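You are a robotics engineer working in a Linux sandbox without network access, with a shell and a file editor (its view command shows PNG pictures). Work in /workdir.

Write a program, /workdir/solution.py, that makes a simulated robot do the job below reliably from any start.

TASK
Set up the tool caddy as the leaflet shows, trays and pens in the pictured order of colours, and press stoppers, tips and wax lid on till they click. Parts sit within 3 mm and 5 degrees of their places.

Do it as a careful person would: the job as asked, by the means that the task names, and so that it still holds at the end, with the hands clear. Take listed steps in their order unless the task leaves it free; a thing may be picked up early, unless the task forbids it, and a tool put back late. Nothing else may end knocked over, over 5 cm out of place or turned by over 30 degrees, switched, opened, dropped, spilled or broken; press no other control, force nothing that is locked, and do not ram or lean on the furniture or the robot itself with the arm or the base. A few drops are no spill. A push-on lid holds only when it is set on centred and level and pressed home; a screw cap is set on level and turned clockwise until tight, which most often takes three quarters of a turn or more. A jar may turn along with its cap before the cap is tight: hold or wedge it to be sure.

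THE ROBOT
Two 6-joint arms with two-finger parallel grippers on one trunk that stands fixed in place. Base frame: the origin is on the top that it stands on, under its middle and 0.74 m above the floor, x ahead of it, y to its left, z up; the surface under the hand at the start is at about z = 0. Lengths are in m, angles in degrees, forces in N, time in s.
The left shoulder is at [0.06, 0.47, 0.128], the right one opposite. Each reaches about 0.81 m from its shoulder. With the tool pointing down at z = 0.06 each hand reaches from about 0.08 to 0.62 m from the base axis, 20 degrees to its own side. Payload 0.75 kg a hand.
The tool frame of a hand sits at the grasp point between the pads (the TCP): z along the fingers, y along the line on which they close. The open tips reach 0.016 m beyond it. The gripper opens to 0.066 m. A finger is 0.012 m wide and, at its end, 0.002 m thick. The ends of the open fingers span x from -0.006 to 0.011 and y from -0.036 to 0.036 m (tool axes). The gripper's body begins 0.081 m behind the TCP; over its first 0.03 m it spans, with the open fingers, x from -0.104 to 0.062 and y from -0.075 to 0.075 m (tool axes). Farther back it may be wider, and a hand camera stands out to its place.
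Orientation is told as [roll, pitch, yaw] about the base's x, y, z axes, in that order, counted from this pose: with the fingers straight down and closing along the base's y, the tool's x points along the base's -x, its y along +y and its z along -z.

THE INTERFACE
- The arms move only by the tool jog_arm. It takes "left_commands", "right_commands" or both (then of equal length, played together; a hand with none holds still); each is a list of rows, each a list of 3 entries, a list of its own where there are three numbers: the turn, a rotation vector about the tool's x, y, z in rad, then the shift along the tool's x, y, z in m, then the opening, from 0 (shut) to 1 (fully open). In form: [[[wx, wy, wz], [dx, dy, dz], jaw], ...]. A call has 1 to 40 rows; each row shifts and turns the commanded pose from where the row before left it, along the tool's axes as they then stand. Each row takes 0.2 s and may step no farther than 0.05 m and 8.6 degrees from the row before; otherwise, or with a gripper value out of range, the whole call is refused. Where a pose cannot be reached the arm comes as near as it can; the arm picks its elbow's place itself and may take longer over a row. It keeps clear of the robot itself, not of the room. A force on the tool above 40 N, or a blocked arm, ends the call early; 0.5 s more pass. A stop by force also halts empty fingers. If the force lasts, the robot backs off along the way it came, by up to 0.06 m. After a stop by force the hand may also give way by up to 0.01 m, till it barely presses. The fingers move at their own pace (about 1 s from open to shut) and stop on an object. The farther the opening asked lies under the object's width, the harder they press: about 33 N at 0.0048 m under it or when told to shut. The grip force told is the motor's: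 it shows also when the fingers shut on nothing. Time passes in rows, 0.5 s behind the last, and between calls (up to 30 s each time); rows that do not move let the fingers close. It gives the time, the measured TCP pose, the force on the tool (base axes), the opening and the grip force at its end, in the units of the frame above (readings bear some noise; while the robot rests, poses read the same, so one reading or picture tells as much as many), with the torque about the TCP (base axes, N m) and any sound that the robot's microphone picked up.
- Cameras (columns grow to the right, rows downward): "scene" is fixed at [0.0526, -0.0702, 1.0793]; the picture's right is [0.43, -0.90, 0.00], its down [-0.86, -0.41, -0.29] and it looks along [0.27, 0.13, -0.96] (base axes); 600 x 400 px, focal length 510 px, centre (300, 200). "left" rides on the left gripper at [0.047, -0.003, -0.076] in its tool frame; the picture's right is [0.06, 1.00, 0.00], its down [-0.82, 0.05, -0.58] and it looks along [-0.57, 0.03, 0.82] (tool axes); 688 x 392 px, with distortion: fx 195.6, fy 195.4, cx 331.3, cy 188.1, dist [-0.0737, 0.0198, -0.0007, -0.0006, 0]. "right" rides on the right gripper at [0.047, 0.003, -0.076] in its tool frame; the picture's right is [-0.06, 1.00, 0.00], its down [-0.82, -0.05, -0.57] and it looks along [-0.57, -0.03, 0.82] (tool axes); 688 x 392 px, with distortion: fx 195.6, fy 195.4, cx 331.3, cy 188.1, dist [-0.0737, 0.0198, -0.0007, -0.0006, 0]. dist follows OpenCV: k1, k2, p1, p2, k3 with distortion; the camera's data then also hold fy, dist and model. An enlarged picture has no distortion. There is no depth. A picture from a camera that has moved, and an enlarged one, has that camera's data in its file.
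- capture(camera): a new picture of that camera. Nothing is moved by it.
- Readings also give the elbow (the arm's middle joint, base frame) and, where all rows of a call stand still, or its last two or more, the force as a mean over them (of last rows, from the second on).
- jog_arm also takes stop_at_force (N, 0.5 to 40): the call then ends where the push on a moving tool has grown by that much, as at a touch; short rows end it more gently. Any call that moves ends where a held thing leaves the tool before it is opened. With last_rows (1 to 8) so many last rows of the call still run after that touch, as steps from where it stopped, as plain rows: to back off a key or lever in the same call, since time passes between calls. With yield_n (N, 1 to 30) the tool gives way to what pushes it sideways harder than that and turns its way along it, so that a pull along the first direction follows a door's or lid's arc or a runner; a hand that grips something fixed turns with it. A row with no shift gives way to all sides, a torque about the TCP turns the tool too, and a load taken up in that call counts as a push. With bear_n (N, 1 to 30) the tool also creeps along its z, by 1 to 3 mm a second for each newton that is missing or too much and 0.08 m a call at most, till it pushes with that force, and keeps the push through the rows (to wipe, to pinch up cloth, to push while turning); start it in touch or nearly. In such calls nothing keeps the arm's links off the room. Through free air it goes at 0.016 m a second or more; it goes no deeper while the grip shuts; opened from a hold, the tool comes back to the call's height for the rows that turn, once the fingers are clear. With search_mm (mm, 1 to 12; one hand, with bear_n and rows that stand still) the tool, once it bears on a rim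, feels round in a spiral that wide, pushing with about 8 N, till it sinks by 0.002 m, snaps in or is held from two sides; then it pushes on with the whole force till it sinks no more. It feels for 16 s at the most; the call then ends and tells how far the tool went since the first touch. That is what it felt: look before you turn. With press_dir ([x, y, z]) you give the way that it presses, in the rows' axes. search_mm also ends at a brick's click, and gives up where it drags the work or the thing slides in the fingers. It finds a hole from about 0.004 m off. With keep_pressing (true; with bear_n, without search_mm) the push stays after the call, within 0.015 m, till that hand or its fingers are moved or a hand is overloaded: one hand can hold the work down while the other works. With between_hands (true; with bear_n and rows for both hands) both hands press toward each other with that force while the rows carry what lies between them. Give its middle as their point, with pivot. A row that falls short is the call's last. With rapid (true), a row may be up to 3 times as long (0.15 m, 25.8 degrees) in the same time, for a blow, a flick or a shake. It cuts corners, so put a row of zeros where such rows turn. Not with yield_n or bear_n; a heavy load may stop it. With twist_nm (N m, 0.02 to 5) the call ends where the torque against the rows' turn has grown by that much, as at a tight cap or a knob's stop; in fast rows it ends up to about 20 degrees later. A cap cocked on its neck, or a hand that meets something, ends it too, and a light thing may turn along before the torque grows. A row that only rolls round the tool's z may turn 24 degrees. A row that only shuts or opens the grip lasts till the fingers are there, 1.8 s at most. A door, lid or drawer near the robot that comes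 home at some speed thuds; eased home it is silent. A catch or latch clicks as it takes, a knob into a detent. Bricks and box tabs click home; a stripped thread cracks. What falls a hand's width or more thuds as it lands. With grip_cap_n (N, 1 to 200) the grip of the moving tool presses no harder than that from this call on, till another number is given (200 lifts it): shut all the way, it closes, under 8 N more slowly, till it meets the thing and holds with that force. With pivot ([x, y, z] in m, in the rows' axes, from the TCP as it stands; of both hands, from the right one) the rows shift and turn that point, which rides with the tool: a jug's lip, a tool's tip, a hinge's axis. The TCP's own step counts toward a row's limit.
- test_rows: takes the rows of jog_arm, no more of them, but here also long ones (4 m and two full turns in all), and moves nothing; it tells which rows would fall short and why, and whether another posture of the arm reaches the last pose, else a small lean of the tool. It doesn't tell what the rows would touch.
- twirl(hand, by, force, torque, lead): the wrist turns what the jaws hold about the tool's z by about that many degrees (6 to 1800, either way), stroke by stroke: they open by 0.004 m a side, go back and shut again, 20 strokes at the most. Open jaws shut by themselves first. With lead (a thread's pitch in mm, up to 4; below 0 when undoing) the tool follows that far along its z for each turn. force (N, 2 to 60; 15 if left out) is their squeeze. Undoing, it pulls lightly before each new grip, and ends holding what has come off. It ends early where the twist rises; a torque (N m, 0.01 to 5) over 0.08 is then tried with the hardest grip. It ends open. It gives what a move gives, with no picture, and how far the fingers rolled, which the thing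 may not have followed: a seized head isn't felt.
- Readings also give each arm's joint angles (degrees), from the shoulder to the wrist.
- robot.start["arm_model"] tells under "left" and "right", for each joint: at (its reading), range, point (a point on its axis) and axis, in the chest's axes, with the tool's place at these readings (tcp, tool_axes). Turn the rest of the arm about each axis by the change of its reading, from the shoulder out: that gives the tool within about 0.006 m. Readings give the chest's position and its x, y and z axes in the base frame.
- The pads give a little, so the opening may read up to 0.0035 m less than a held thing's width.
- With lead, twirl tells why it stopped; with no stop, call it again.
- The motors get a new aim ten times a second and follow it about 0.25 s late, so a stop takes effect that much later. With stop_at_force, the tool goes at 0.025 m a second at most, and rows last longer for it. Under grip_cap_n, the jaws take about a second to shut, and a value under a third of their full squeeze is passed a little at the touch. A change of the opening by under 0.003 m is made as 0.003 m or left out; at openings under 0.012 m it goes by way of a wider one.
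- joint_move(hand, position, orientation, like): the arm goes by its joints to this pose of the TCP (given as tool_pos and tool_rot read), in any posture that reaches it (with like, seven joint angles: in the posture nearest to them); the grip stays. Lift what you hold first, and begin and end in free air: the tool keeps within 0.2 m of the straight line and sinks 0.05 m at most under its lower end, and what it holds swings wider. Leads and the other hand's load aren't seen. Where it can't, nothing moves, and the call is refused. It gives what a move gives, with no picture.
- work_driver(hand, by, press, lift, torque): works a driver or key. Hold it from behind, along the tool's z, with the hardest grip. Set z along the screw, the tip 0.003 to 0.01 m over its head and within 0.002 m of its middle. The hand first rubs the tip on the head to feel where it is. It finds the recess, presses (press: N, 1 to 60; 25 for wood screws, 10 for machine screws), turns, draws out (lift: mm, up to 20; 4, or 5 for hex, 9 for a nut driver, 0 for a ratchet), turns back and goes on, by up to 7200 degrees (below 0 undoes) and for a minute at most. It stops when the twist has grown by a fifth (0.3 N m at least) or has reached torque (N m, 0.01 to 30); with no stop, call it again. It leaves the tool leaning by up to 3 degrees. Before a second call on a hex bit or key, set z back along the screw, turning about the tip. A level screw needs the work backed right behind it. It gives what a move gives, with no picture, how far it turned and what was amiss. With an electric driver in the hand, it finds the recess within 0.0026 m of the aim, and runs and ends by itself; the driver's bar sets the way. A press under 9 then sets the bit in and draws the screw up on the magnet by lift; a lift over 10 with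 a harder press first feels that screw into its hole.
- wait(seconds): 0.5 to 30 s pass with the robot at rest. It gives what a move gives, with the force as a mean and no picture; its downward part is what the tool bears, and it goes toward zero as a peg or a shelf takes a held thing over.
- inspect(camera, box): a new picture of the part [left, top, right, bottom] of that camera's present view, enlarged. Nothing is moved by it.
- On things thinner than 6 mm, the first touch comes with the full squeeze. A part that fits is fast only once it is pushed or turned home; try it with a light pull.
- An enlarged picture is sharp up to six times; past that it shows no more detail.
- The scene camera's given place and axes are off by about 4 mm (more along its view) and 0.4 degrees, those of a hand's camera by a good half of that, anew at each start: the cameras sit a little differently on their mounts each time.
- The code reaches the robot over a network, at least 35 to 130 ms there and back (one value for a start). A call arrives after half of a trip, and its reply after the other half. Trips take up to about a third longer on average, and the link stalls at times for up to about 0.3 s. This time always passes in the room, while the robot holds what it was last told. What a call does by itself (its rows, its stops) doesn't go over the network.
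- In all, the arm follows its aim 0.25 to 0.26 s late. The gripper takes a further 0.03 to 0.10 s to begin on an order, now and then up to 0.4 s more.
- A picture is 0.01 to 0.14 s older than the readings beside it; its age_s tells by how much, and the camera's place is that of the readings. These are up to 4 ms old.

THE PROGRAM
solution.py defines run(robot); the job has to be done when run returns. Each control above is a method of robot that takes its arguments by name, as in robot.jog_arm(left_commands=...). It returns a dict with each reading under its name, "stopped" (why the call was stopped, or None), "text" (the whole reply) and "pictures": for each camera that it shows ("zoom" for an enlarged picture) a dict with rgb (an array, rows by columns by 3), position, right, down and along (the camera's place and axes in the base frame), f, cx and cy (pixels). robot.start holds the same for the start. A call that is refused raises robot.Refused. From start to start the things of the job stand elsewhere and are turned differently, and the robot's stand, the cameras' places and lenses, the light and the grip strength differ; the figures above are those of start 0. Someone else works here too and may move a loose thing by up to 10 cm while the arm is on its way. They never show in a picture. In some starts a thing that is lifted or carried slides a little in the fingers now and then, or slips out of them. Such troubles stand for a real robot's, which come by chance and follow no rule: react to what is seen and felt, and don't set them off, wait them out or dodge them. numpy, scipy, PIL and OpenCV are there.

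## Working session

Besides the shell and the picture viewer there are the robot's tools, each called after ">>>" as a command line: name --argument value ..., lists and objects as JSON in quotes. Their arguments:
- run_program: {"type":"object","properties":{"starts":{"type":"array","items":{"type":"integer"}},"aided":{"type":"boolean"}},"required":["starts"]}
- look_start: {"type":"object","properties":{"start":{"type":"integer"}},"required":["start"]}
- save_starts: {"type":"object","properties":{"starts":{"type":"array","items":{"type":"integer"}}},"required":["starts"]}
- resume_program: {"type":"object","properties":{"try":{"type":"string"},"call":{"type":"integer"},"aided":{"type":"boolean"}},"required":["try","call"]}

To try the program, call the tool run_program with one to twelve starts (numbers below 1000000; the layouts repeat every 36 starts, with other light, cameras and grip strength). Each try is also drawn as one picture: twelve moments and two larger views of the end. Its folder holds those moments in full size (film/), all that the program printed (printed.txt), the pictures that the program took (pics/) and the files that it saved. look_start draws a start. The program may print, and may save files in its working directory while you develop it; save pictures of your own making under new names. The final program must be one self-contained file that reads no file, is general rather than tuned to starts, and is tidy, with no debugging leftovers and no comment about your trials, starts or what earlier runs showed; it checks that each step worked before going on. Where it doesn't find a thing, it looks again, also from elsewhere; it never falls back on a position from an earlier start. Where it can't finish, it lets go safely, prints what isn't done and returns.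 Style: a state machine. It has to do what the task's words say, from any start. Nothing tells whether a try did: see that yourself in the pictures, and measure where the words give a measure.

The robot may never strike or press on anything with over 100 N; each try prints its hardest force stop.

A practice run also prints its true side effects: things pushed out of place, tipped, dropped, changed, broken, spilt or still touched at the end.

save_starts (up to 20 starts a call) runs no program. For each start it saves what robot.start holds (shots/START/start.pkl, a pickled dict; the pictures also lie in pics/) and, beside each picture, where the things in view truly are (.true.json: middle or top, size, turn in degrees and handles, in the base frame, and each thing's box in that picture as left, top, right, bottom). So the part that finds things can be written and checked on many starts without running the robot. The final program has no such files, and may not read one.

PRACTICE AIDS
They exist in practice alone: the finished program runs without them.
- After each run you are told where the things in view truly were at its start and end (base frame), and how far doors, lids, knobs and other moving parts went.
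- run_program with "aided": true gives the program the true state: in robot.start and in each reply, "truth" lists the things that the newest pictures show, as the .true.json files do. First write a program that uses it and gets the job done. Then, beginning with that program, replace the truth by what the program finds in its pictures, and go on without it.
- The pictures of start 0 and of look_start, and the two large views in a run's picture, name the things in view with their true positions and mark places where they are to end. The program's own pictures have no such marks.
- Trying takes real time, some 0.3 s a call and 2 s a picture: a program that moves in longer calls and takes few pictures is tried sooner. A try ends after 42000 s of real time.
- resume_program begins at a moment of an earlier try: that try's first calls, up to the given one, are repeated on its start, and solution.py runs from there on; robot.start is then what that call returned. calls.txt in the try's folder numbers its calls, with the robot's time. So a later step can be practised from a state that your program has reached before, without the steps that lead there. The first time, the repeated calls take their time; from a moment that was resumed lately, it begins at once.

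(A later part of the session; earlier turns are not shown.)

```bash
cd /workdir && cat src/job.py
```

```text
from look import *

# ------------------------------------------------------------------ the job

MOST_SETBACKS, MOST_TRIES = 8, 3
PUSHES = (5, 10, 15, 20, 25, 29, 33, 37)
OVER_SEAT = 0.025


class Job:
    """The state machine: each state does one step, checks it, and gives the next state."""

    def __init__(self, robot):
        self.arms = [Arm(robot, "left"), Arm(robot, "right")]
        self.world = World(self.arms)
        self.lookout = Lookout(self.world)
        self.views = self.thing = self.grasp = self.target = None
        self.to_seat, self.seat_error = False, np.eye(4)
        self.tries = self.clicks = self.setbacks = self.reviews = 0

    @property
    def arm(self):
        return self.grasp.arm

    # Getting ready

    def start(self):
        for arm in self.arms:
            arm.reset(arm.parking)
        return self.survey

    def survey(self):
        self.views = self.lookout.sweep()
        self.world.caddy = self.lookout.rough_caddies(self.views)[0]
        self.world.middle = self.world.caddy[1, 3]
        return self.calibrate

    def calibrate(self):
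        for arm in self.arms[::-1]:
            self.lookout.calibrate(arm, (0.36, 0.42), 0.29, 4)
        if not self.lookout.calibrated(2):
            raise Setback("the caddy can't be made out")
        self.lookout.find_leaflet(self.views)
        self.world.margin = TRAVEL_MARGIN
        for arm in self.arms:
            self.lookout.calibrate(arm, (0.22, 0.3), 0.12, 4)
        if not self.lookout.calibrated(5):
            raise Setback("the caddy can't be made out")
        self.lookout.find_leaflet(self.views)
        trace("zeros", *[a.zeros / RAD for a in self.arms], "caddy", self.world.caddy[:2, 3] * 1000)
        return self.read_leaflet

    def read_leaflet(self):
        tray_colours, pen_colours = self.lookout.read_orders()
        trays = [Thing(TRAY, colour, seat) for colour, seat in zip(tray_colours, TRAY_SEATS)]
        pens = [Thing(PEN, colour, seat) for colour, seat in zip(pen_colours, PEN_SEATS)]
        pot = Thing(POT, "wax", POT_SEAT)
        self.world.things = (trays + [Thing(STOPPER, "yellow", STOPPER_SEAT, tray) for tray in trays]
                             + [pot, Thing(LID, "red", LID_SEAT, pot)]
                             + pens + [Thing(TIP, "white", TIP_SEAT, pen) for pen in pens])
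        self.lookout.find_parts(self.views)
        caddies = self.lookout.rough_caddies(self.views)
        while self.lookout.sweeps < 3 and any(t.T is None for t in self.world.things):
            views = self.lookout.sweep()
            self.lookout.find_parts(views)
            self.views += views
        self.world.map_clutter(self.views, caddies)
        self.views = None
        return self.choose

    # Taking a part

    def choose(self):
        """Takes the parts in the leaflet's order; one that the pens would wall in is moved aside before them."""
        for thing in self.world.things:
            thing.given_up |= bool(thing.host and thing.host.given_up)
        left = [t for t in self.world.things if t.open]
        self.thing = left[0] if left else None
        if not left:
            self.reviews += 1
            return self.review if self.reviews < 4 else self.finish
        if self.thing.kind in (PEN, TIP):
            unmoved = (t for t in left[1:] if t.T is not None and not t.moves)
            self.thing = next((t for t in unmoved if Planner(self.world, t).walled_in()), self.thing)
        return self.locate

    def locate(self):
        return self.plan if self.thing.T is not None and self.lookout.examine(self.thing) else self.search

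    def search(self):
        self.lookout.find_caddy()
        self.lookout.find_parts(self.lookout.sweep())
        raise Setback("it was not where it was thought to be")

    def plan(self):
        planner = Planner(self.world, self.thing)
        self.grasp, self.target, self.to_seat = planner.choose(planner.picks())
        self.thing.tried.append((self.arm, (self.thing.T @ self.grasp.G)[:3, :3]))
        trace("plan", self.arm.name, self.to_seat, self.grasp.width * 1000, (self.thing.T @ self.grasp.G)[2, :3], (self.target @ self.grasp.G)[2, :3])
        return self.pick

    def take(self):
        """Closes the hand on the part."""
        thing, grasp, arm = self.thing, self.grasp, self.arm
        self.world.travel(arm, shifted(thing.T @ grasp.G, grasp.way), grasp.width + grasp.spare)
        fit = self.lookout.lying(arm, thing)
        if fit.score < GOOD_FIT or gap(fit.T, thing.T)[0] > 0.006:
            raise Setback("it has moved")
        roll = offset_of(thing.T, fit.T)[5] * (thing.kind is TIP)
        tool = fit.T @ pose(rz(-roll)) @ grasp.G
        thing.T = fit.T
        arm.move(shifted(tool, 0.012 * unit(grasp.way)))
        arm.settle(tool, FINGER_END, 0.0009)
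        arm.grip(max(0.0, grasp.width - 0.012))
        trace("width", arm.width * 1000, arm.reply[arm.name + "_grip_force"])
        if not self.gripping():
            raise Setback("the fingers didn't close on it")
        self.clicks = arm.clicks
        aside = apply(inv(arm.tool()) @ tool, FINGER_END)[1]
        arm.thing, arm.hold = thing, shifted(inv(arm.tool()) @ thing.T, -aside * Y)
        return tool

    def present_grasp(self):
        return Grasp(self.arm, inv(self.arm.hold), self.grasp.width, measured=True)

    def gripping(self):
        return -0.005 < self.arm.width - self.grasp.width < 0.002

    def pick(self):
        self.arm.move(shifted(self.take(), self.grasp.way))
        self.tries = 0
        if not self.lookout.held(self.arm, doubt=0.001):
            raise Setback("it doesn't sit in the hand as it should")
        return self.carry if self.to_seat else self.set_down

    def set_down(self):
        arm, thing = self.arm, self.thing
        planner = Planner(self.world, thing)
        way = planner.approach(self.grasp, self.target, LET_GO, planner.now)
        self.world.travel(arm, shifted(self.target, HOVER * Z if way is None else way) @ inv(arm.hold))
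        self.lookout.held(arm)
        tool = self.target @ inv(arm.hold)
        arm.settle(shifted(tool, 0.004 * Z), FINGER_END, 0.0015)
        arm.move(tool, free=False)
        self.let_go(HOVER * Z if way is None else way)
        thing.T = thing.kind.resting(thing.kind.levelled(thing.T[:3, :3]), thing.middle)
        thing.moves, thing.tried = thing.moves + 1, []
        if thing.moves > 4:
            raise Setback("moving it doesn't bring it nearer to its place")
        return self.review if self.tries >= MOST_TRIES else self.choose

    def let_go(self, way):
        arm = self.arm
        self.thing.T = arm.tool() @ arm.hold
        arm.grip(self.grasp.width + LET_GO)
        arm.thing = None
        arm.move(shifted(arm.tool(), way))

    # Putting it in its place

    def aim(self):
        """The part's pose in its seat, in the turn that is nearest to the planned one."""
        self.target = self.thing.kind.nearest(self.world.place_of(self.thing) @ self.seat_error, self.target)
        return self.target

    def over_seat(self):
        return shifted(self.aim(), (self.thing.kind.sink + OVER_SEAT) * Z) @ inv(self.arm.hold)

    def carry(self):
        self.seat_error = np.eye(4)
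        self.world.travel(self.arm, self.over_seat())
        return self.align

    def align(self):
        """Measures the hold and the seat from just above it."""
        arm, thing, world, lookout = self.arm, self.thing, self.world, self.lookout
        if not lookout.held(arm):
            raise Setback("it doesn't sit in the hand as it should")
        turned = gap(arm.tool(), self.over_seat())[1] > 6 * RAD
        if turned or not Planner(world, thing).enters(self.present_grasp(), self.aim()):
            return self.replan
        seen = lookout.caddy_in(arm.look(apply(world.caddy, CADDY.corners)), 0.003)
        view = arm.look(apply(self.aim(), level(circle(0.045, count=8), thing.kind.sink)))
        if not lookout.caddy_in(view, 0.001) and not seen:
            before = world.caddy
            lookout.find_caddy()
            self.tries += 1
            if gap(before, world.caddy)[0] > 0.003 or self.tries < 2:
                return self.replan
            raise Setback("its seat can't be seen")
        if thing.host:
            self.seat_error = inv(world.place_of(thing)) @ lookout.host_in(view, thing.host) @ thing.seat
        return self.insert

    def miss(self):
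        """Where the held part's foot is against its seat, in the seat's axes."""
        miss = offset_of(self.target, self.arm.tool() @ self.arm.hold)
        trace("miss", miss[:3] * 1000, miss[3:] / RAD, "force", self.arm.force)
        return miss

    def insert(self):
        arm, kind = self.arm, self.thing.kind
        self.target = shifted(self.aim(), 0.0008 * (self.tries > 1) * unit(np.r_[self.world.random.normal(size=2), 0]))
        first, *rest = [T @ inv(arm.hold) for T in entry(kind, self.target, inv(arm.hold))]
        arm.move(shifted(first, 0.004 * Z))
        arm.settle(first, arm.hold[:3, 3], kind.slack)
        for tool in rest:
            arm.move(tool, step=0.003, free=False)
            trace_call(self.miss())
        return self.press

    def push(self, force):
        """Pushes the held part on along its seat's axis; gives how far it still has to go."""
        axis = self.target[:3, 2]
        self.arm.bear(shifted(self.target, (self.miss()[2] - 0.0015) * axis) @ inv(self.arm.hold),
                      self.arm.hold[:3, 3], -force * axis)
        return self.miss()[2]

    def press(self):
        arm, thing, kind = self.arm, self.thing, self.thing.kind
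        left = self.miss()[2]
        for force in PUSHES if kind.clicks else (4,):
            if arm.clicks > self.clicks or np.linalg.norm(arm.force) > 33:
                break
            left = self.push(force)
            if force >= 10 and not -0.0025 < left < kind.sink - 0.001:
                break
        thing.clicked = arm.clicks > self.clicks
        arm.ease()
        if thing.clicked if kind.clicks else left < (0.006 if kind is PEN else 0.003):
            self.let_go((kind.sink + 0.03) * Z)
            return self.check
        self.lookout.held(arm)
        arm.move(shifted(self.target, max(left, self.miss()[2]) * Z) @ inv(arm.hold), self.over_seat())
        self.tries += 2 if left < kind.sink / 3 else 1
        if self.tries > MOST_TRIES:
            raise Setback("it doesn't go home")
        return self.align

    def check(self):
        """Looks at a part that was let go in its seat."""
        thing, kind, world = self.thing, self.thing.kind, self.world
        if thing.clicked:
            thing.T = world.place_of(thing) @ pose(rz(heading((inv(world.place_of(thing)) @ thing.T)[:3, 0])))
        fit = self.lookout.in_place(thing)
        seat = world.place_of(thing)
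        miss = offset_of(kind.nearest(seat, fit.T), fit.T)
        thing.T, thing.seated = fit.T, False
        if fit.score < (FAIR_FIT if thing.clicked else GOOD_FIT):
            thing.clicked = False
            raise Setback("it is not in its seat")
        if not thing.clicked and (miss[2] > (0.008 if kind is PEN else 0.0035) or np.linalg.norm(miss[3:5]) > 5 * RAD):
            thing.setbacks += 1
            return self.plan if thing.setbacks < MOST_SETBACKS else self.recover
        thing.seated = True
        aside = np.clip((inv(seat) @ fit.T)[:2, 3], -0.0005, 0.0005)
        thing.T = seat @ pose(rz(miss[5] if kind is TIP else 0), np.r_[aside, 0])
        return self.check_blade if kind is TIP else self.choose

    def check_blade(self):
        thing = self.thing
        thing.T = thing.T @ pose(rz(self.lookout.blade(thing)))
        thing.askew = offset_of(thing.kind.nearest(self.world.place_of(thing), thing.T), thing.T)[5]
        trace("askew", thing.askew / RAD)
        return self.turn if abs(thing.askew) > 2.2 * RAD and thing.turns < 4 else self.choose

    def turn(self):
        """Takes a seated tip again and turns it, with its pen, till its blade lies as the leaflet shows."""
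        thing = self.thing
        thing.turns += 1
        picks = [g for _, g in Planner(self.world, thing).picks() if abs(g.G[2, 1]) < 0.5]
        if not picks:
            raise Setback("no grasp turns it")
        self.grasp = picks[0]
        self.take()
        self.arm.move(self.arm.tool() @ self.arm.hold @ pose(rz(-thing.askew)) @ inv(self.arm.hold), rows=5, free=False)
        self.let_go(self.grasp.way)
        return self.check

    def review(self):
        """Looks over the whole caddy; what isn't in its place is done again."""
        for thing in self.lookout.doubtful():
            if self.lookout.in_place(thing).score < FAIR_FIT:
                thing.seated = thing.clicked = False
        return self.choose if any(t.open for t in self.world.things) else self.finish

    # After a setback

    def replan(self):
        """Finds a new way for the part that the hand holds: to its seat, or after many tries to the table."""
        arm, thing = self.arm, self.thing
        may_seat = self.lookout.held(arm) and self.tries < MOST_TRIES and thing.open
        thing.T = arm.tool() @ arm.hold
        planner = Planner(self.world, thing)
        self.grasp, self.target, self.to_seat = planner.choose([(0.0, self.present_grasp())], may_seat)
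        return self.carry if self.to_seat else self.set_down

    def recover(self):
        """Frees the arms, and goes on with what the hand holds or by looking again."""
        thing, world = self.thing, self.world
        for arm in self.arms:
            if arm.thing and (thing.seated or thing.kind.clicks and arm.clicks > self.clicks):
                return self.release
            if arm.thing and not self.gripping():
                thing.T = thing.kind.resting(thing.kind.rests[0][0], apply(arm.tool(), FINGER_END))
                arm.thing = None
            if not arm.thing and arm.width < 0.05 and arm.astray | (arm.reply[arm.name + "_grip_force"] > 5):
                arm.aim = arm.q.copy() if arm.astray else arm.aim
                arm.grip(arm.width + 0.012)
                arm.astray = True
            if arm.astray:
                arm.regain()
        if thing is None:
            return self.finish if self.setbacks > 3 else self.review if world.things else self.start
        self.tries += 1
        thing.given_up = thing.setbacks >= MOST_SETBACKS and not thing.seated
        return self.replan if self.grasp and self.arm.thing else self.check if thing.seated else self.choose

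    def release(self):
        """Lets go of a part that has clicked home, though the move was cut short."""
        arm = self.arm
        if arm.astray:
            arm.aim, arm.push, arm.astray = arm.q.copy(), 0.0, False
            arm.move(self.aim() @ inv(arm.hold), step=0.003)
        self.thing.clicked = True
        self.let_go((self.thing.kind.sink + 0.03) * Z)
        arm.reset(arm.q)
        return self.check

    def setback(self, why):
        """Counts a setback against the part in hand, or against the job as a whole."""
        counted = self.thing or self
        counted.setbacks += 1
        print(f"{self.thing.name if self.thing else 'job'}: {why}")
        if counted.setbacks < MOST_SETBACKS + 3:
            return self.recover
        return self.abandon if counted.setbacks < MOST_SETBACKS + 6 and self.thing else None

    def abandon(self):
        """Gives the part up: lowers it on what is under it, and lets go."""
        self.thing.given_up = True
        for arm in self.arms:
            if arm.astray:
                arm.regain()
            if arm.thing:
                arm.move(self.world.lowest(arm), free=False)
                self.let_go(HOVER * Z)
        return self.choose

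    def finish(self):
        self.thing = None
        for arm in self.arms:
            self.world.park(arm)
        return None

    def report(self):
        left = [t.name for t in self.world.things if not t.seated or abs(t.askew) > 5 * RAD]
        if not self.world.things:
            print("Nothing is done.")
        else:
            print("Not done: " + ", ".join(left) if left else "The caddy is set up.")


def run(robot):
    job = Job(robot)
    state = job.start
    while state:
        try:
            state = state()
        except (Setback, robot.Refused) as why:
            state = job.setback(why)
    job.report()
```

```bash
cd /workdir && cat src/plan.py src/look.py
```

```text
from world import *

# -------------------------------------------------------- choosing a grasp

HOVER = 0.035
SPARES = (0.016, 0.009)
LET_GO = 0.007


class Grasp:
    """An arm's hold on a part: the tool's pose in the part's frame, and how the open hand comes to it."""

    def __init__(self, arm, G, width, cost=0.0, measured=False):
        self.arm, self.G, self.width, self.cost, self.measured = arm, G, width, cost, measured
        self.spare = self.way = None


def grasps(kind, T, arms):
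    """The ways to take hold of a part that rests at T, closing on a level line."""
    R, foot = T[:3, :3], apply(T, kind.hull)[:, 2].min()
    upright = abs(R[2, 2]) > 0.7
    for axis, point, width, cost in kind.grips:
        if axis is not None:
            lines = [R @ axis, -R @ axis]
        elif upright:
            lines = [R @ rz(a * RAD) @ X for a in range(0, 360, 20)]
        else:
            lines = [unit(np.cross(R[:, 2], Z)), unit(np.cross(Z, R[:, 2]))]
        for y in (y for y in lines if abs(y[2]) < 0.4):
            for tilt in np.arange(-45, 46, 15) if len(lines) > 2 else np.arange(-60, 61, 7.5):
                z = rot(y * tilt * RAD) @ unit(y * y[2] - Z)
                x = np.cross(y, z)
                end = apply(T, point) + 0.0015 * z
                end += Z * max(0, foot + kind.lowest - end[2] + 0.005 * abs(x[2]))
                G = inv(T) @ pose(np.c_[x, y, z], end) @ pose(None, -FINGER_END)
                yield from (Grasp(arm, G, width, cost) for arm in arms)


def entry(kind, seat, G):
    """The poses by which a part that is held at G goes into its seat.

    What has no chamfer dips in with one edge first, slides up to the pocket's wall and is then levelled.
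    """
    if kind not in (TRAY, POT):
        return [shifted(seat, h * seat[:3, 2]) for h in (kind.sink + 0.002, kind.sink - 0.002, 0.003)]
    ahead = Y if kind is TRAY else unit(np.cross(G[:3, 1], Z))
    ahead = -ahead if kind is POT and ahead @ G[:3, 2] < 0 else ahead
    edge, axis = ahead * kind.half[1], np.cross(Z, ahead)
    steps = ([(8, -4, 8.5), (8, -4, 2.5), (7, 0, 1.5), (3.5, 0.6, 0.5), (0, 0.3, 0)] if kind is TRAY else
             [(15, -4, 8.5), (15, -4, 3.5), (13, -0.3, 2.5), (0, 0, 0.5)])
    return [seat @ pose(rot(axis * tilt * RAD), edge + (on * ahead + up * Z) * MM) @ pose(None, -edge)
            for tilt, on, up in steps]


def strain(arm, tool):
    """The cost of working at a tool pose; infinite out of reach."""
    q = arm.solve(tool) if tool[2, 2] < -0.45 else None
    if q is None:
        return math.inf
    near_limit = np.array([55 * RAD - q[2], 30 * RAD - q[4], 15 * RAD - arm.chain.margin(q), abs(q[3]) - 100 * RAD])
    return math.acos(min(1, -tool[2, 2])) ** 2 + 5 * (np.maximum(near_limit, 0) ** 2).sum()


def cheapest(options, count=None):
    """The options (cost first) that are possible at all, cheapest first."""
    return sorted((o for o in options if o[0] < math.inf), key=lambda o: o[0])[:count]


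class Planner:
    """Picks the arm, the grasp and where the part goes next: its seat, or a better spot on the table."""

    NOTHING = (math.inf, None, None)

    def __init__(self, world, thing):
        self.world, self.thing, self.kind = world, thing, thing.kind
        self.seat = world.place_of(thing)
        self.before = [t for t in world.things[:world.things.index(thing)] if t.open]
        self.now = {arm: world.obstacles(arm, [thing]) for arm in world.arms}
        placed = [t.block(world.place_of(t)) for t in self.before]
        self.later = {arm: world.obstacles(arm, [thing] + self.before) + placed for arm in world.arms}

    def clear(self, grasp, poses, spare, boxes, least=0.0, care=1.0):
        """Whether the hand can go through the poses of the part with its fingers that much apart.

        A measured hold needs no allowance for how the grasp may turn out.
        """
        arm = grasp.arm
        reserve, least = (RESERVE / 4, least - 0.0017) if grasp.measured else (RESERVE, least)
        path = [arm.solve(T @ grasp.G, reserve) for T in poses]
        return (all(q is not None for q in path) and np.abs(np.diff(path, axis=0)).max() < 0.5
                and all(self.world.room(arm, q, boxes[arm], grasp.width + spare, care=care) >= least for q in path))

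    def approach(self, grasp, T, spare, boxes, care=1.0):
        """The step from the part at T to where the hand sets out for it: upward, else along the fingers."""
        for way in (HOVER * Z, -HOVER * (T @ grasp.G)[:3, 2], HOVER / 2 * Z):
            if self.clear(grasp, [shifted(T, way * s) for s in (0, 0.5, 1)], spare, boxes, care=care):
                return way
        return None

    def enters(self, grasp, T):
        """Whether the hand can take the part into its seat at T, let go and leave."""
        poses, rise = entry(self.kind, T, grasp.G), self.kind.sink + 0.03
        return (self.clear(grasp, [shifted(T, Z * h) for h in (0, rise / 2, rise)], LET_GO, self.later)
                and self.clear(grasp, [shifted(poses[0], 0.01 * Z)] + poses, 0.0, self.later, -0.001))

    def reachable(self):
        T = self.thing.T
        like = lambda g, arm, R: g.arm is arm and np.trace(R.T @ (T @ g.G)[:3, :3]) > 1 + 2 * math.cos(20 * RAD)
        return cheapest((g.cost + strain(g.arm, T @ g.G) + 0.6 * sum(like(g, *f) for f in self.thing.tried), g)
                        for g in grasps(self.kind, T, self.world.arms))

    def walled_in(self):
        """Whether the parts that go on the caddy before this one will leave hardly any room to take it."""
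        roomy = (g for _, g in self.reachable()
                 if self.approach(g, self.thing.T, SPARES[0] + 0.006, self.later, care=1.7) is not None)
        return len(list(itertools.islice(roomy, 3))) < 3

    def picks(self):
        """The grasps that work on the part where it lies, cheapest first; tight ones only if there are no others."""
        found = []
        for care in (1.0, 0.6, 0.3):
            for cost, grasp in () if found else self.reachable():
                for k, grasp.spare in enumerate(SPARES):
                    grasp.way = self.approach(grasp, self.thing.T, grasp.spare, self.now, care)
                    if grasp.way is not None:
                        found.append((cost + 0.3 * k + 0.2 * (grasp.way[2] < HOVER), grasp))
                        break
        return cheapest(found)

    def seatings(self, grasp):
        """The part's poses in its seat that this grasp can reach, cheapest first, each with its cost."""
        if abs(grasp.G[2, 1]) > 0.5:
            return []
        return cheapest((strain(grasp.arm, T @ grasp.G) + 0.4 * max(0, -(T @ grasp.G)[2, 0]), T)
                        for T in self.kind.alike(self.seat))

    def seating(self, grasp):
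        return next((o for o in self.seatings(grasp) if self.enters(grasp, o[1])), None)

    def direct(self, picks):
        """The cheapest grasp that takes the part to its seat: cost, grasp and the part's pose there."""
        best = self.NOTHING
        for cost, grasp in picks:
            if cost > best[0]:
                break
            options = self.seatings(grasp)
            found = options and cost + options[0][0] < best[0] and self.seating(grasp)
            if found and cost + found[0] < best[0]:
                best = cost + found[0], grasp, found[1]
        return best

    def spots(self, R, count):
        """Poses on free parts of the table, turned at random about the upright."""
        world = self.world
        places = level(world.random.uniform([0.12, -0.4], [0.52, 0.45], (8 * count, 2)), 0) + world.middle * Y
        boxes = sum(self.now.values(), [])
        room = np.minimum(distances(places, boxes), sample(world.clutter, (places[:, :2] - MAP_LOW) / MAP_CELL))
        places = places[room > np.linalg.norm(self.kind.half) + 0.025][:count]
        return [self.kind.resting(rz(world.random.uniform(0, 2 * math.pi)) @ R, p) for p in places]

    def ways_up(self, picks):
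        """The orientations in which the part can be put down: as it is, or tipped about a closing line."""
        R = self.kind.levelled(self.thing.T[:3, :3])
        found = [R]
        for turned in (R @ rot(g.G[:3, 1] * a * RAD) for _, g in picks for a in (-90, 90)):
            if len(found) < 5 and all(turned[2] @ other[2] < 0.7 for other in found) and self.kind.stands(turned):
                found.append(self.kind.levelled(turned))
        return found

    def by_table(self, picks, R):
        """The cheapest move to a spot where the part rests in orientation R and from which it can go to its seat."""
        finals = [(self.seating(g), g) for g in grasps(self.kind, pose(R), self.world.arms)]
        finals = cheapest(((found[0] + g.cost, g) for found, g in finals if found), 40)
        options = []
        for T in self.spots(R, 300) if finals else ():
            firsts, seconds = (cheapest(((cost + strain(g.arm, T @ g.G), g) for cost, g in leg), 3)
                               for leg in (picks[:40], finals))
            far = np.linalg.norm(T[:3, 3] - self.thing.T[:3, 3]) + np.linalg.norm(T[:3, 3] - self.seat[:3, 3])
            options += [(a + b + 0.5 * far + 0.7, first, second, T) for a, first in firsts for b, second in seconds]
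        for cost, first, second, T in cheapest(options, 600):
            if (self.approach(first, T, LET_GO, self.now) is not None
                    and self.approach(second, T, SPARES[0] + 0.014, self.later) is not None):
                return cost, first, T
        return self.NOTHING

    def nearer(self, picks, ways_up):
        """A move to an easy spot before the arm that leaves the part no less upright."""
        options = []
        for R in ways_up:
            for T in self.spots(R, 60):
                for cost, grasp in picks[:30]:
                    easy = grasp.arm.chain.shoulder * [0, 0.5, 0] + [0.27, 0, 0]
                    cost += strain(grasp.arm, T @ grasp.G) + 3 * np.linalg.norm(T[:3, 3] - easy) + 3 * max(0, -R[2, 2])
                    options.append((cost, grasp, T))
        return next((o for o in cheapest(options, 300) if self.approach(o[1], o[2], LET_GO, self.now) is not None),
                    self.NOTHING)

    def choose(self, picks, may_seat=True):
        """The grasp, the part's next pose, and whether that is its seat."""
        best = direct = self.direct(picks) if may_seat and not self.before else self.NOTHING
        ways_up = self.ways_up(picks)
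        for R in ways_up:
            if best[0] > (2.2 if R is ways_up[0] else 10):
                best = min(best, self.by_table(picks, R), key=lambda o: o[0])
        if best[1] is None:
            best = self.nearer(picks, ways_up)
        if best[1] is None:
            raise Setback("no grasp takes it to its place")
        return best[1], best[2], best is direct
from plan import *

# ------------------------------------------------------------ looking about

SWEEP = [(0.2, 0.06), (0.27, 0.25), (0.38, 0.43), (0.45, 0.61)]
LANES = [(0.33, -0.25), (0.52, -0.42), (0.17, -0.12), (0.42, -0.33)]
FAIR_FIT, GOOD_FIT, GOOD_MERIT = 0.52, 0.62, 1.55


class Lookout:
    """Takes the hand cameras where they can see, and keeps the world up to date."""

    def __init__(self, world):
        self.world, self.arms = world, world.arms
        self.calibration = Calibration(self.arms)
        self.sweeps, self.refuted = 0, []

    def sweep(self):
        """Pictures of the whole table from high above; each sweep stands a little elsewhere."""
        views, lanes = [], LANES[self.sweeps % len(LANES)]
        self.sweeps += 1
        for arm, y in zip(self.arms, np.add(lanes, self.world.middle)):
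            for eye, target in SWEEP:
                q = arm.solve(arm.aimed([eye, y, 0.39], [target, y, 0], X))
                if self.world.reach(arm, q, None if arm.thing else FULL_OPENING):
                    views += [arm.zoom([left, 0, left + 260, 148]) for left in (20, 214, 408)]
            if arm.grey is None:
                arm.grey = table_grey([v for v in views if v.arm is arm])
        return views

    def watch(self, target, distance, tilts, skip=(), facing=None, used=None, arms=None):
        """Takes a camera to where it sees the target, and gives that arm.

        It prefers a short way, a view against facing, and one unlike those in used, to which it is added.
        """
        options = []
        for arm in arms or [a for a in self.arms if a.thing] or self.arms:
            found, roomy = self.world.vantages(arm, target, distance, tilts, skip, 0.07)
            for q, way in found:
                cost = np.abs(q - arm.q) @ [0.4, 0.3, 0.3, 0.1, 0.1, 0.06] + 0.3 * strain(arm, arm.tool(q))
                cost += sum(max(0, way @ other - 0.9) * 20 for other in used or ())
                options.append((cost if facing is None else cost - 4 * way @ facing, arm, q, way, roomy))
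        for _, arm, q, way, roomy in sorted(options, key=lambda o: o[0]):
            if roomy(q) and self.world.reach(arm, q):
                if used is not None:
                    used.append(way)
                return arm
        raise Setback("no camera can get a view there")

    # The caddy

    def rough_caddies(self, views):
        """Where each arm's views of a sweep show the caddy, the surest first."""
        found = [caddy_guess([v for v in views if v.arm is arm], (0.05, -0.5), (0.65, 0.6)) for arm in self.arms]
        found = [T for score, T in sorted(found, key=lambda f: -f[0]) if score > 0.45]
        if not found:
            raise Setback("the caddy is not in sight")
        return found

    def calibrate(self, arm, distances, lowest, count):
        """Looks at the caddy from postures that differ as much as they can, and learns the arm's errors."""
        world, calibration = self.world, self.calibration
        options = []
        for distance in distances:
            found, roomy = world.vantages(arm, apply(world.caddy, [0, 0, 0.04]), distance, (0, 15, 30, 45), (), lowest)
            options += [q for q, _ in found]
        known = [q for a, q, *_ in calibration.sightings if a is arm]
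        chosen = []
        while options and len(chosen) < count:
            apart = (np.array(options)[:, None] - (known + chosen or [arm.q])) * [2, 2, 1, 1, 1, 0.5]
            q = options.pop(int(np.argmax(np.linalg.norm(apart, axis=2).min(1))))
            if roomy(q):
                chosen.append(q)
        for q in sorted(chosen, key=lambda q: q[5] * (1 if arm.q[5] < 0 else -1)):
            if not world.reach(arm, q):
                continue
            view = arm.look(apply(world.caddy, CADDY.corners * [1.25, 1.35, 1]))
            mask = cover(view, [block_corners(b) for b in world.fixtures()[-1:]]) | finger_mask(view)
            fit = fit_caddy(view, CADDY.group, world.caddy, 0.02, mask) if calibration.places else Fit(world.caddy)
            if fit.score < 0.8:
                fit = best_fit([fit, seek_caddy(view, CADDY.group, world.caddy, mask)])
            trace_fit("calibrate", view, fit, world.caddy)
            if fit.score > 0.75:
                if not calibration.places or calibration.moved(view, fit):
                    calibration.begin(fit.T)
                calibration.add(view, fit)
                world.caddy = calibration.caddy

    def calibrated(self, least):
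        return all(sum(s[0] is arm for s in self.calibration.sightings) >= least for arm in self.arms)

    def caddy_in(self, view, doubt, others=()):
        """Takes the caddy's pose from a close view, as the arm's present posture has it; tells whether it is there."""
        world = self.world
        guess, blockers = Calibration.standing(world.caddy), view.held + list(others)
        prior = spread([doubt, doubt, 0.0008], [0.25, 0.25, doubt * 500])
        fit = fit_pose([view], world.assembly(), guess, prior, doubt + 0.002, blockers, [finger_mask(view)])
        trace_fit("caddy", view, fit, world.caddy)
        if fit.score > GOOD_FIT:
            world.put_caddy(fit.T)
        return fit.score > GOOD_FIT

    def find_caddy(self):
        """Looks for the caddy round where it last stood."""
        world, used = self.world, []
        for distance in (0.34, 0.4, 0.28):
            arm = self.watch(apply(world.caddy, [0, 0, 0.04]), distance, (0, 15, 30), world.things, used=used)
            view = arm.look(world.caddy[:3, 3] + level(circle(0.24, count=8), 0))
            mask = finger_mask(view) | cover(view, [apply(T, shape.vertices) for shape, T in view.held], 4)
            fit = fit_caddy(view, world.assembly(), world.caddy, 0.012, mask)
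            if fit.score < 0.8:
                fit = best_fit([fit, seek_caddy(view, world.assembly(), world.caddy, mask)])
            trace_fit("find caddy", view, fit, world.caddy)
            if fit.score > GOOD_FIT:
                world.put_caddy(Calibration.standing(fit.T))
                return
        raise Setback("the caddy is not in sight")

    # The leaflet

    def find_leaflet(self, views):
        """Finds the leaflet, and the wall behind it, in the views of a sweep."""
        world = self.world
        for view in views:
            view.pose = view.arm.camera(view.q)
        T, score = find_leaflet([v for v in views if v.pose[0, 3] > 0.3])
        trace("leaflet", score, T[:3, 3] * 1000)
        if score < 0.4:
            raise Setback("the leaflet is not in sight")
        world.leaflet = T
        behind = apply(T, SHEET[1] * Y)[0]
        world.wall = find_wall(views, [world.screen(v) for v in views], behind, world.middle) or behind + 0.03

    def read_orders(self):
        """The colours of the trays and of the pens as the leaflet shows them, from left to right."""
        leaflet, used = self.world.leaflet, []
        row = apply(leaflet, on_sheet([(40, 200), (385, 200), (385, 297), (40, 297)]))
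        best = {TRAY: (None, 0.0), PEN: (None, 0.0)}
        for _ in range(5):
            arm = self.watch(row.mean(0), 0.3, (15, 30, 45, 60), facing=leaflet[:3, 2], used=used)
            view = arm.look(row)
            for kind, drawn in ((TRAY, TRAYS_DRAWN), (PEN, PENS_DRAWN)):
                best[kind] = max(best[kind], read_order(view, leaflet, kind, drawn), key=lambda o: o[1])
            trace("orders", view.number, *best.values())
            if all(sure > 0.8 for _, sure in best.values()):
                break
        if any(sure < 0.2 for _, sure in best.values()):
            raise Setback("the leaflet's colours can't be read")
        return best[TRAY][0], best[PEN][0]

    # The parts

    def find_parts(self, views):
        """Notes where the views of a sweep show the parts whose places aren't known."""
        world = self.world
        missing = [t for t in world.things if t.T is None]
        for kind, colour in sorted(dict.fromkeys((t.kind, t.colour) for t in missing), key=lambda k: k[1] == "white"):
            masks = [world.screen(v) for v in views]
            for rests in (kind.rests[:1], kind.rests):
                things = [t for t in missing if (t.kind, t.colour) == (kind, colour) and t.T is None]
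                fits = [f for v, mask in zip(views, masks) if things for f in sightings(v, kind, colour, mask, rests)]
                for fit in fits:
                    fit.middle = apply(fit.T, kind.middle)
                    fit.merit -= 0.2 * sum(k is kind and np.linalg.norm(fit.middle - m) < 0.02 for k, m in self.refuted)
                for fit in sorted(fits, key=lambda f: -f.merit):
                    taken = any(t.kind is kind and t.T is not None and np.linalg.norm(fit.middle - t.middle) < 0.02
                                for t in world.things)
                    if things and fit.merit > GOOD_MERIT and world.in_area(fit.middle) and not taken:
                        trace("found", kind.name, colour, fit.merit, fit.middle * 1000)
                        world.put(things.pop(0), fit.T)

    def examine(self, thing):
        """Takes close looks at a loose part till its pose is plain; if it has gone, wider ones round its place."""
        world, kind = self.world, thing.kind
        size, misses, used = np.linalg.norm(kind.half), 0, []
        for _ in range(6):
            distance, within = (0.3, 0.16) if misses else (0.15 + size, 0.02)
            middle = thing.middle
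            arm = self.watch(middle + 0.012 * Z, distance, (0, 15, 30), [thing], used=used)
            view = arm.look(middle + level(circle(size + within, count=8), 0))
            mask = world.screen(view, [thing])
            fits = sightings(view, kind, thing.colour, mask, kind.rests, middle, within)
            stayed = judged(view, kind, fit_resting(view, kind, thing.T, 0.003, mask), 0.7, mask)
            fit = max(fits + [stayed] * (stayed.score > 0.75), key=lambda f: f.merit, default=None)
            trace("examine", thing.name, view.number, *[f"{f.merit:.2f}/{f.lead:.2f}" for f in fits + [stayed]])
            if fit and fit.merit > GOOD_MERIT:
                trace_fit("examine " + thing.name, view, fit, thing.T)
                same_way_up = abs(fit.T[2, 2] - thing.T[2, 2]) < 0.5
                world.put(thing, fit.T)
                if not misses and same_way_up and fit.lead > 0.04 and fit.score > (0.8, 0.72)[len(used) > 2]:
                    return True
                misses = 0
            else:
                misses += 1
                if misses > 2:
                    break
        self.refuted.append((kind, thing.middle))
        thing.T = None
        return False

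    def lying(self, arm, thing):
        """Fits a part that lies under the open hand."""
        view = arm.look(thing.corners(0.008))
        fit = fit_resting(view, thing.kind, thing.T, 0.003, finger_mask(view), self.world.bodies([thing]), 0.0008)
        trace_fit("lying " + thing.name, view, fit, thing.T)
        return fit

    def held(self, arm, doubt=0.0003):
        """Measures the hold on a part, which is known to within doubt unless it has slid; tells whether it was seen."""
        kind = arm.thing.kind
        view = arm.look(apply(arm.tool() @ arm.hold, kind.corners + 0.004 * np.sign(kind.corners - kind.middle)))
        tool, pads = arm.tool(view.q), inv(arm.hold) @ pose(None, FINGER_END)
        fingers = [(finger_shapes(view.opening + 0.003), tool)]

        def fit_from(turned, shift, turn, slide=0.0):
            guess = tool @ arm.hold @ pads @ pose(ry(turned * RAD)) @ inv(pads)
            prior = spread([shift, min(shift, 0.001), shift], [min(turn, 2), turn, min(turn, 2)], pads)
            return fit_pose([view], kind.group, guess, freed(prior, 4 * turn * (kind is TIP)),
                            min(0.003, 0.001 + shift), fingers, slide=slide)

        fit = fit_from(0, doubt, 1500 * doubt)
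        trace_fit("held " + arm.thing.name, view, fit, tool @ arm.hold)
        for enough, turns, slides in ((0.85, (0, -12, 12, -25, 25), (0, 0.008)),
                                      (GOOD_FIT, range(-70, 71, 10), (0.006, 0.016))):
            if fit.score < enough:
                best = best_fit(fit_from(turned, 0.004, 6, slide) for turned in turns for slide in slides)
                if best.score > fit.score + 0.12:
                    fit = best
                    trace_fit("slid " + arm.thing.name, view, best, tool @ arm.hold)
        if fit.score > FAIR_FIT:
            arm.hold = inv(tool) @ fit.T
        return fit.score > FAIR_FIT

    def host_in(self, view, host):
        """The pose of the part that a held part goes on; as it was last seen, where the held one hides it."""
        prior = spread([0.0006, 0.0006, 0.00002], [1.5, 1.5, 0.1] if host.kind is PEN else 0.6)
        blockers = self.world.bodies([host]) + view.held
        fit = fit_pose([view], host.kind.group, host.T, prior, 0.003, blockers, [finger_mask(view)])
        trace_fit("host " + host.name, view, fit, host.T)
        if sum(map(len, fit.traces)) < 30:
            return host.T
        if fit.score < FAIR_FIT:
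            raise Setback(f"the {host.name} isn't as it should be")
        return fit.T

    def seated_in(self, view, thing):
        """Fits a part at its place on the caddy."""
        aside = 0.002 if thing.kind is TIP else 0.001
        prior = freed(spread([aside, aside, 0.002], 2.5), 10 * (thing.kind is TIP))
        guesses = [thing.T @ pose(rz(turn * RAD)) for turn in ((0, -15, 15) if thing.kind is TIP else (0,))]
        blockers, masks = self.world.bodies([thing]), [finger_mask(view)]
        fit = best_fit(fit_pose([view], thing.kind.group, T, prior, 0.003, blockers, masks) for T in guesses)
        trace_fit("seated " + thing.name, view, fit, thing.kind.nearest(self.world.place_of(thing), fit.T))
        return fit

    def in_place(self, thing):
        """The best fit of a part at its place, from up to three sides."""
        best, used, tilts = Fit(thing.T), [], (30, 45) if thing.kind is TIP else (45, 60)
        while len(used) < 3 and best.score < 0.8:
            arm = self.watch(thing.middle + 0.02 * Z, 0.16, tilts, [thing], used=used)
            view = arm.look(thing.corners(0.025))
            before = self.world.caddy
            self.caddy_in(view, 0.002, [] if thing.seated else [(thing.kind.shape, thing.T)])
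            change = self.world.caddy @ inv(before)
            best.T, thing.T = change @ best.T, thing.T if thing.seated else change @ thing.T
            best = best_fit([best, self.seated_in(view, thing)])
        return best

    def blade(self, tip):
        """How far a seated tip's blade is turned from where it was thought to be, as seen from straight above."""
        arm = self.watch(tip.middle + 0.012 * Z, 0.125, (0, 10, 20, 30), [tip], facing=10 * Z)
        view = arm.look(tip.corners(0.002))
        fit = self.seated_in(view, tip)
        if fit.score < FAIR_FIT:
            raise Setback("its blade can't be made out")
        return blade_turn(view, shifted(tip.T, (apply(fit.T, tip.kind.middle) - tip.middle) * [1, 1, 0]))

    def doubtful(self):
        """The seated parts that two views of the whole caddy don't bear out."""
        world, used = self.world, []
        left = [t for t in world.things if t.seated]
        for _ in range(2):
            middle, front = apply(world.caddy, [0, 0, 0.06]), -world.caddy[:3, 1]
            arm = self.watch(middle, 0.28, (30, 45), world.things, facing=front, used=used)
            view = arm.look(np.vstack([apply(world.caddy, CADDY.corners)] + [t.corners() for t in left]))
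            if not self.caddy_in(view, 0.003):
                self.find_caddy()
                continue
            fits = [(t, self.seated_in(view, t)) for t in left]
            left = [t for t, fit in fits if fit.score < 0.7 or gap(fit.T, t.T)[0] > 0.003]
            if not left:
                break
        return left
```

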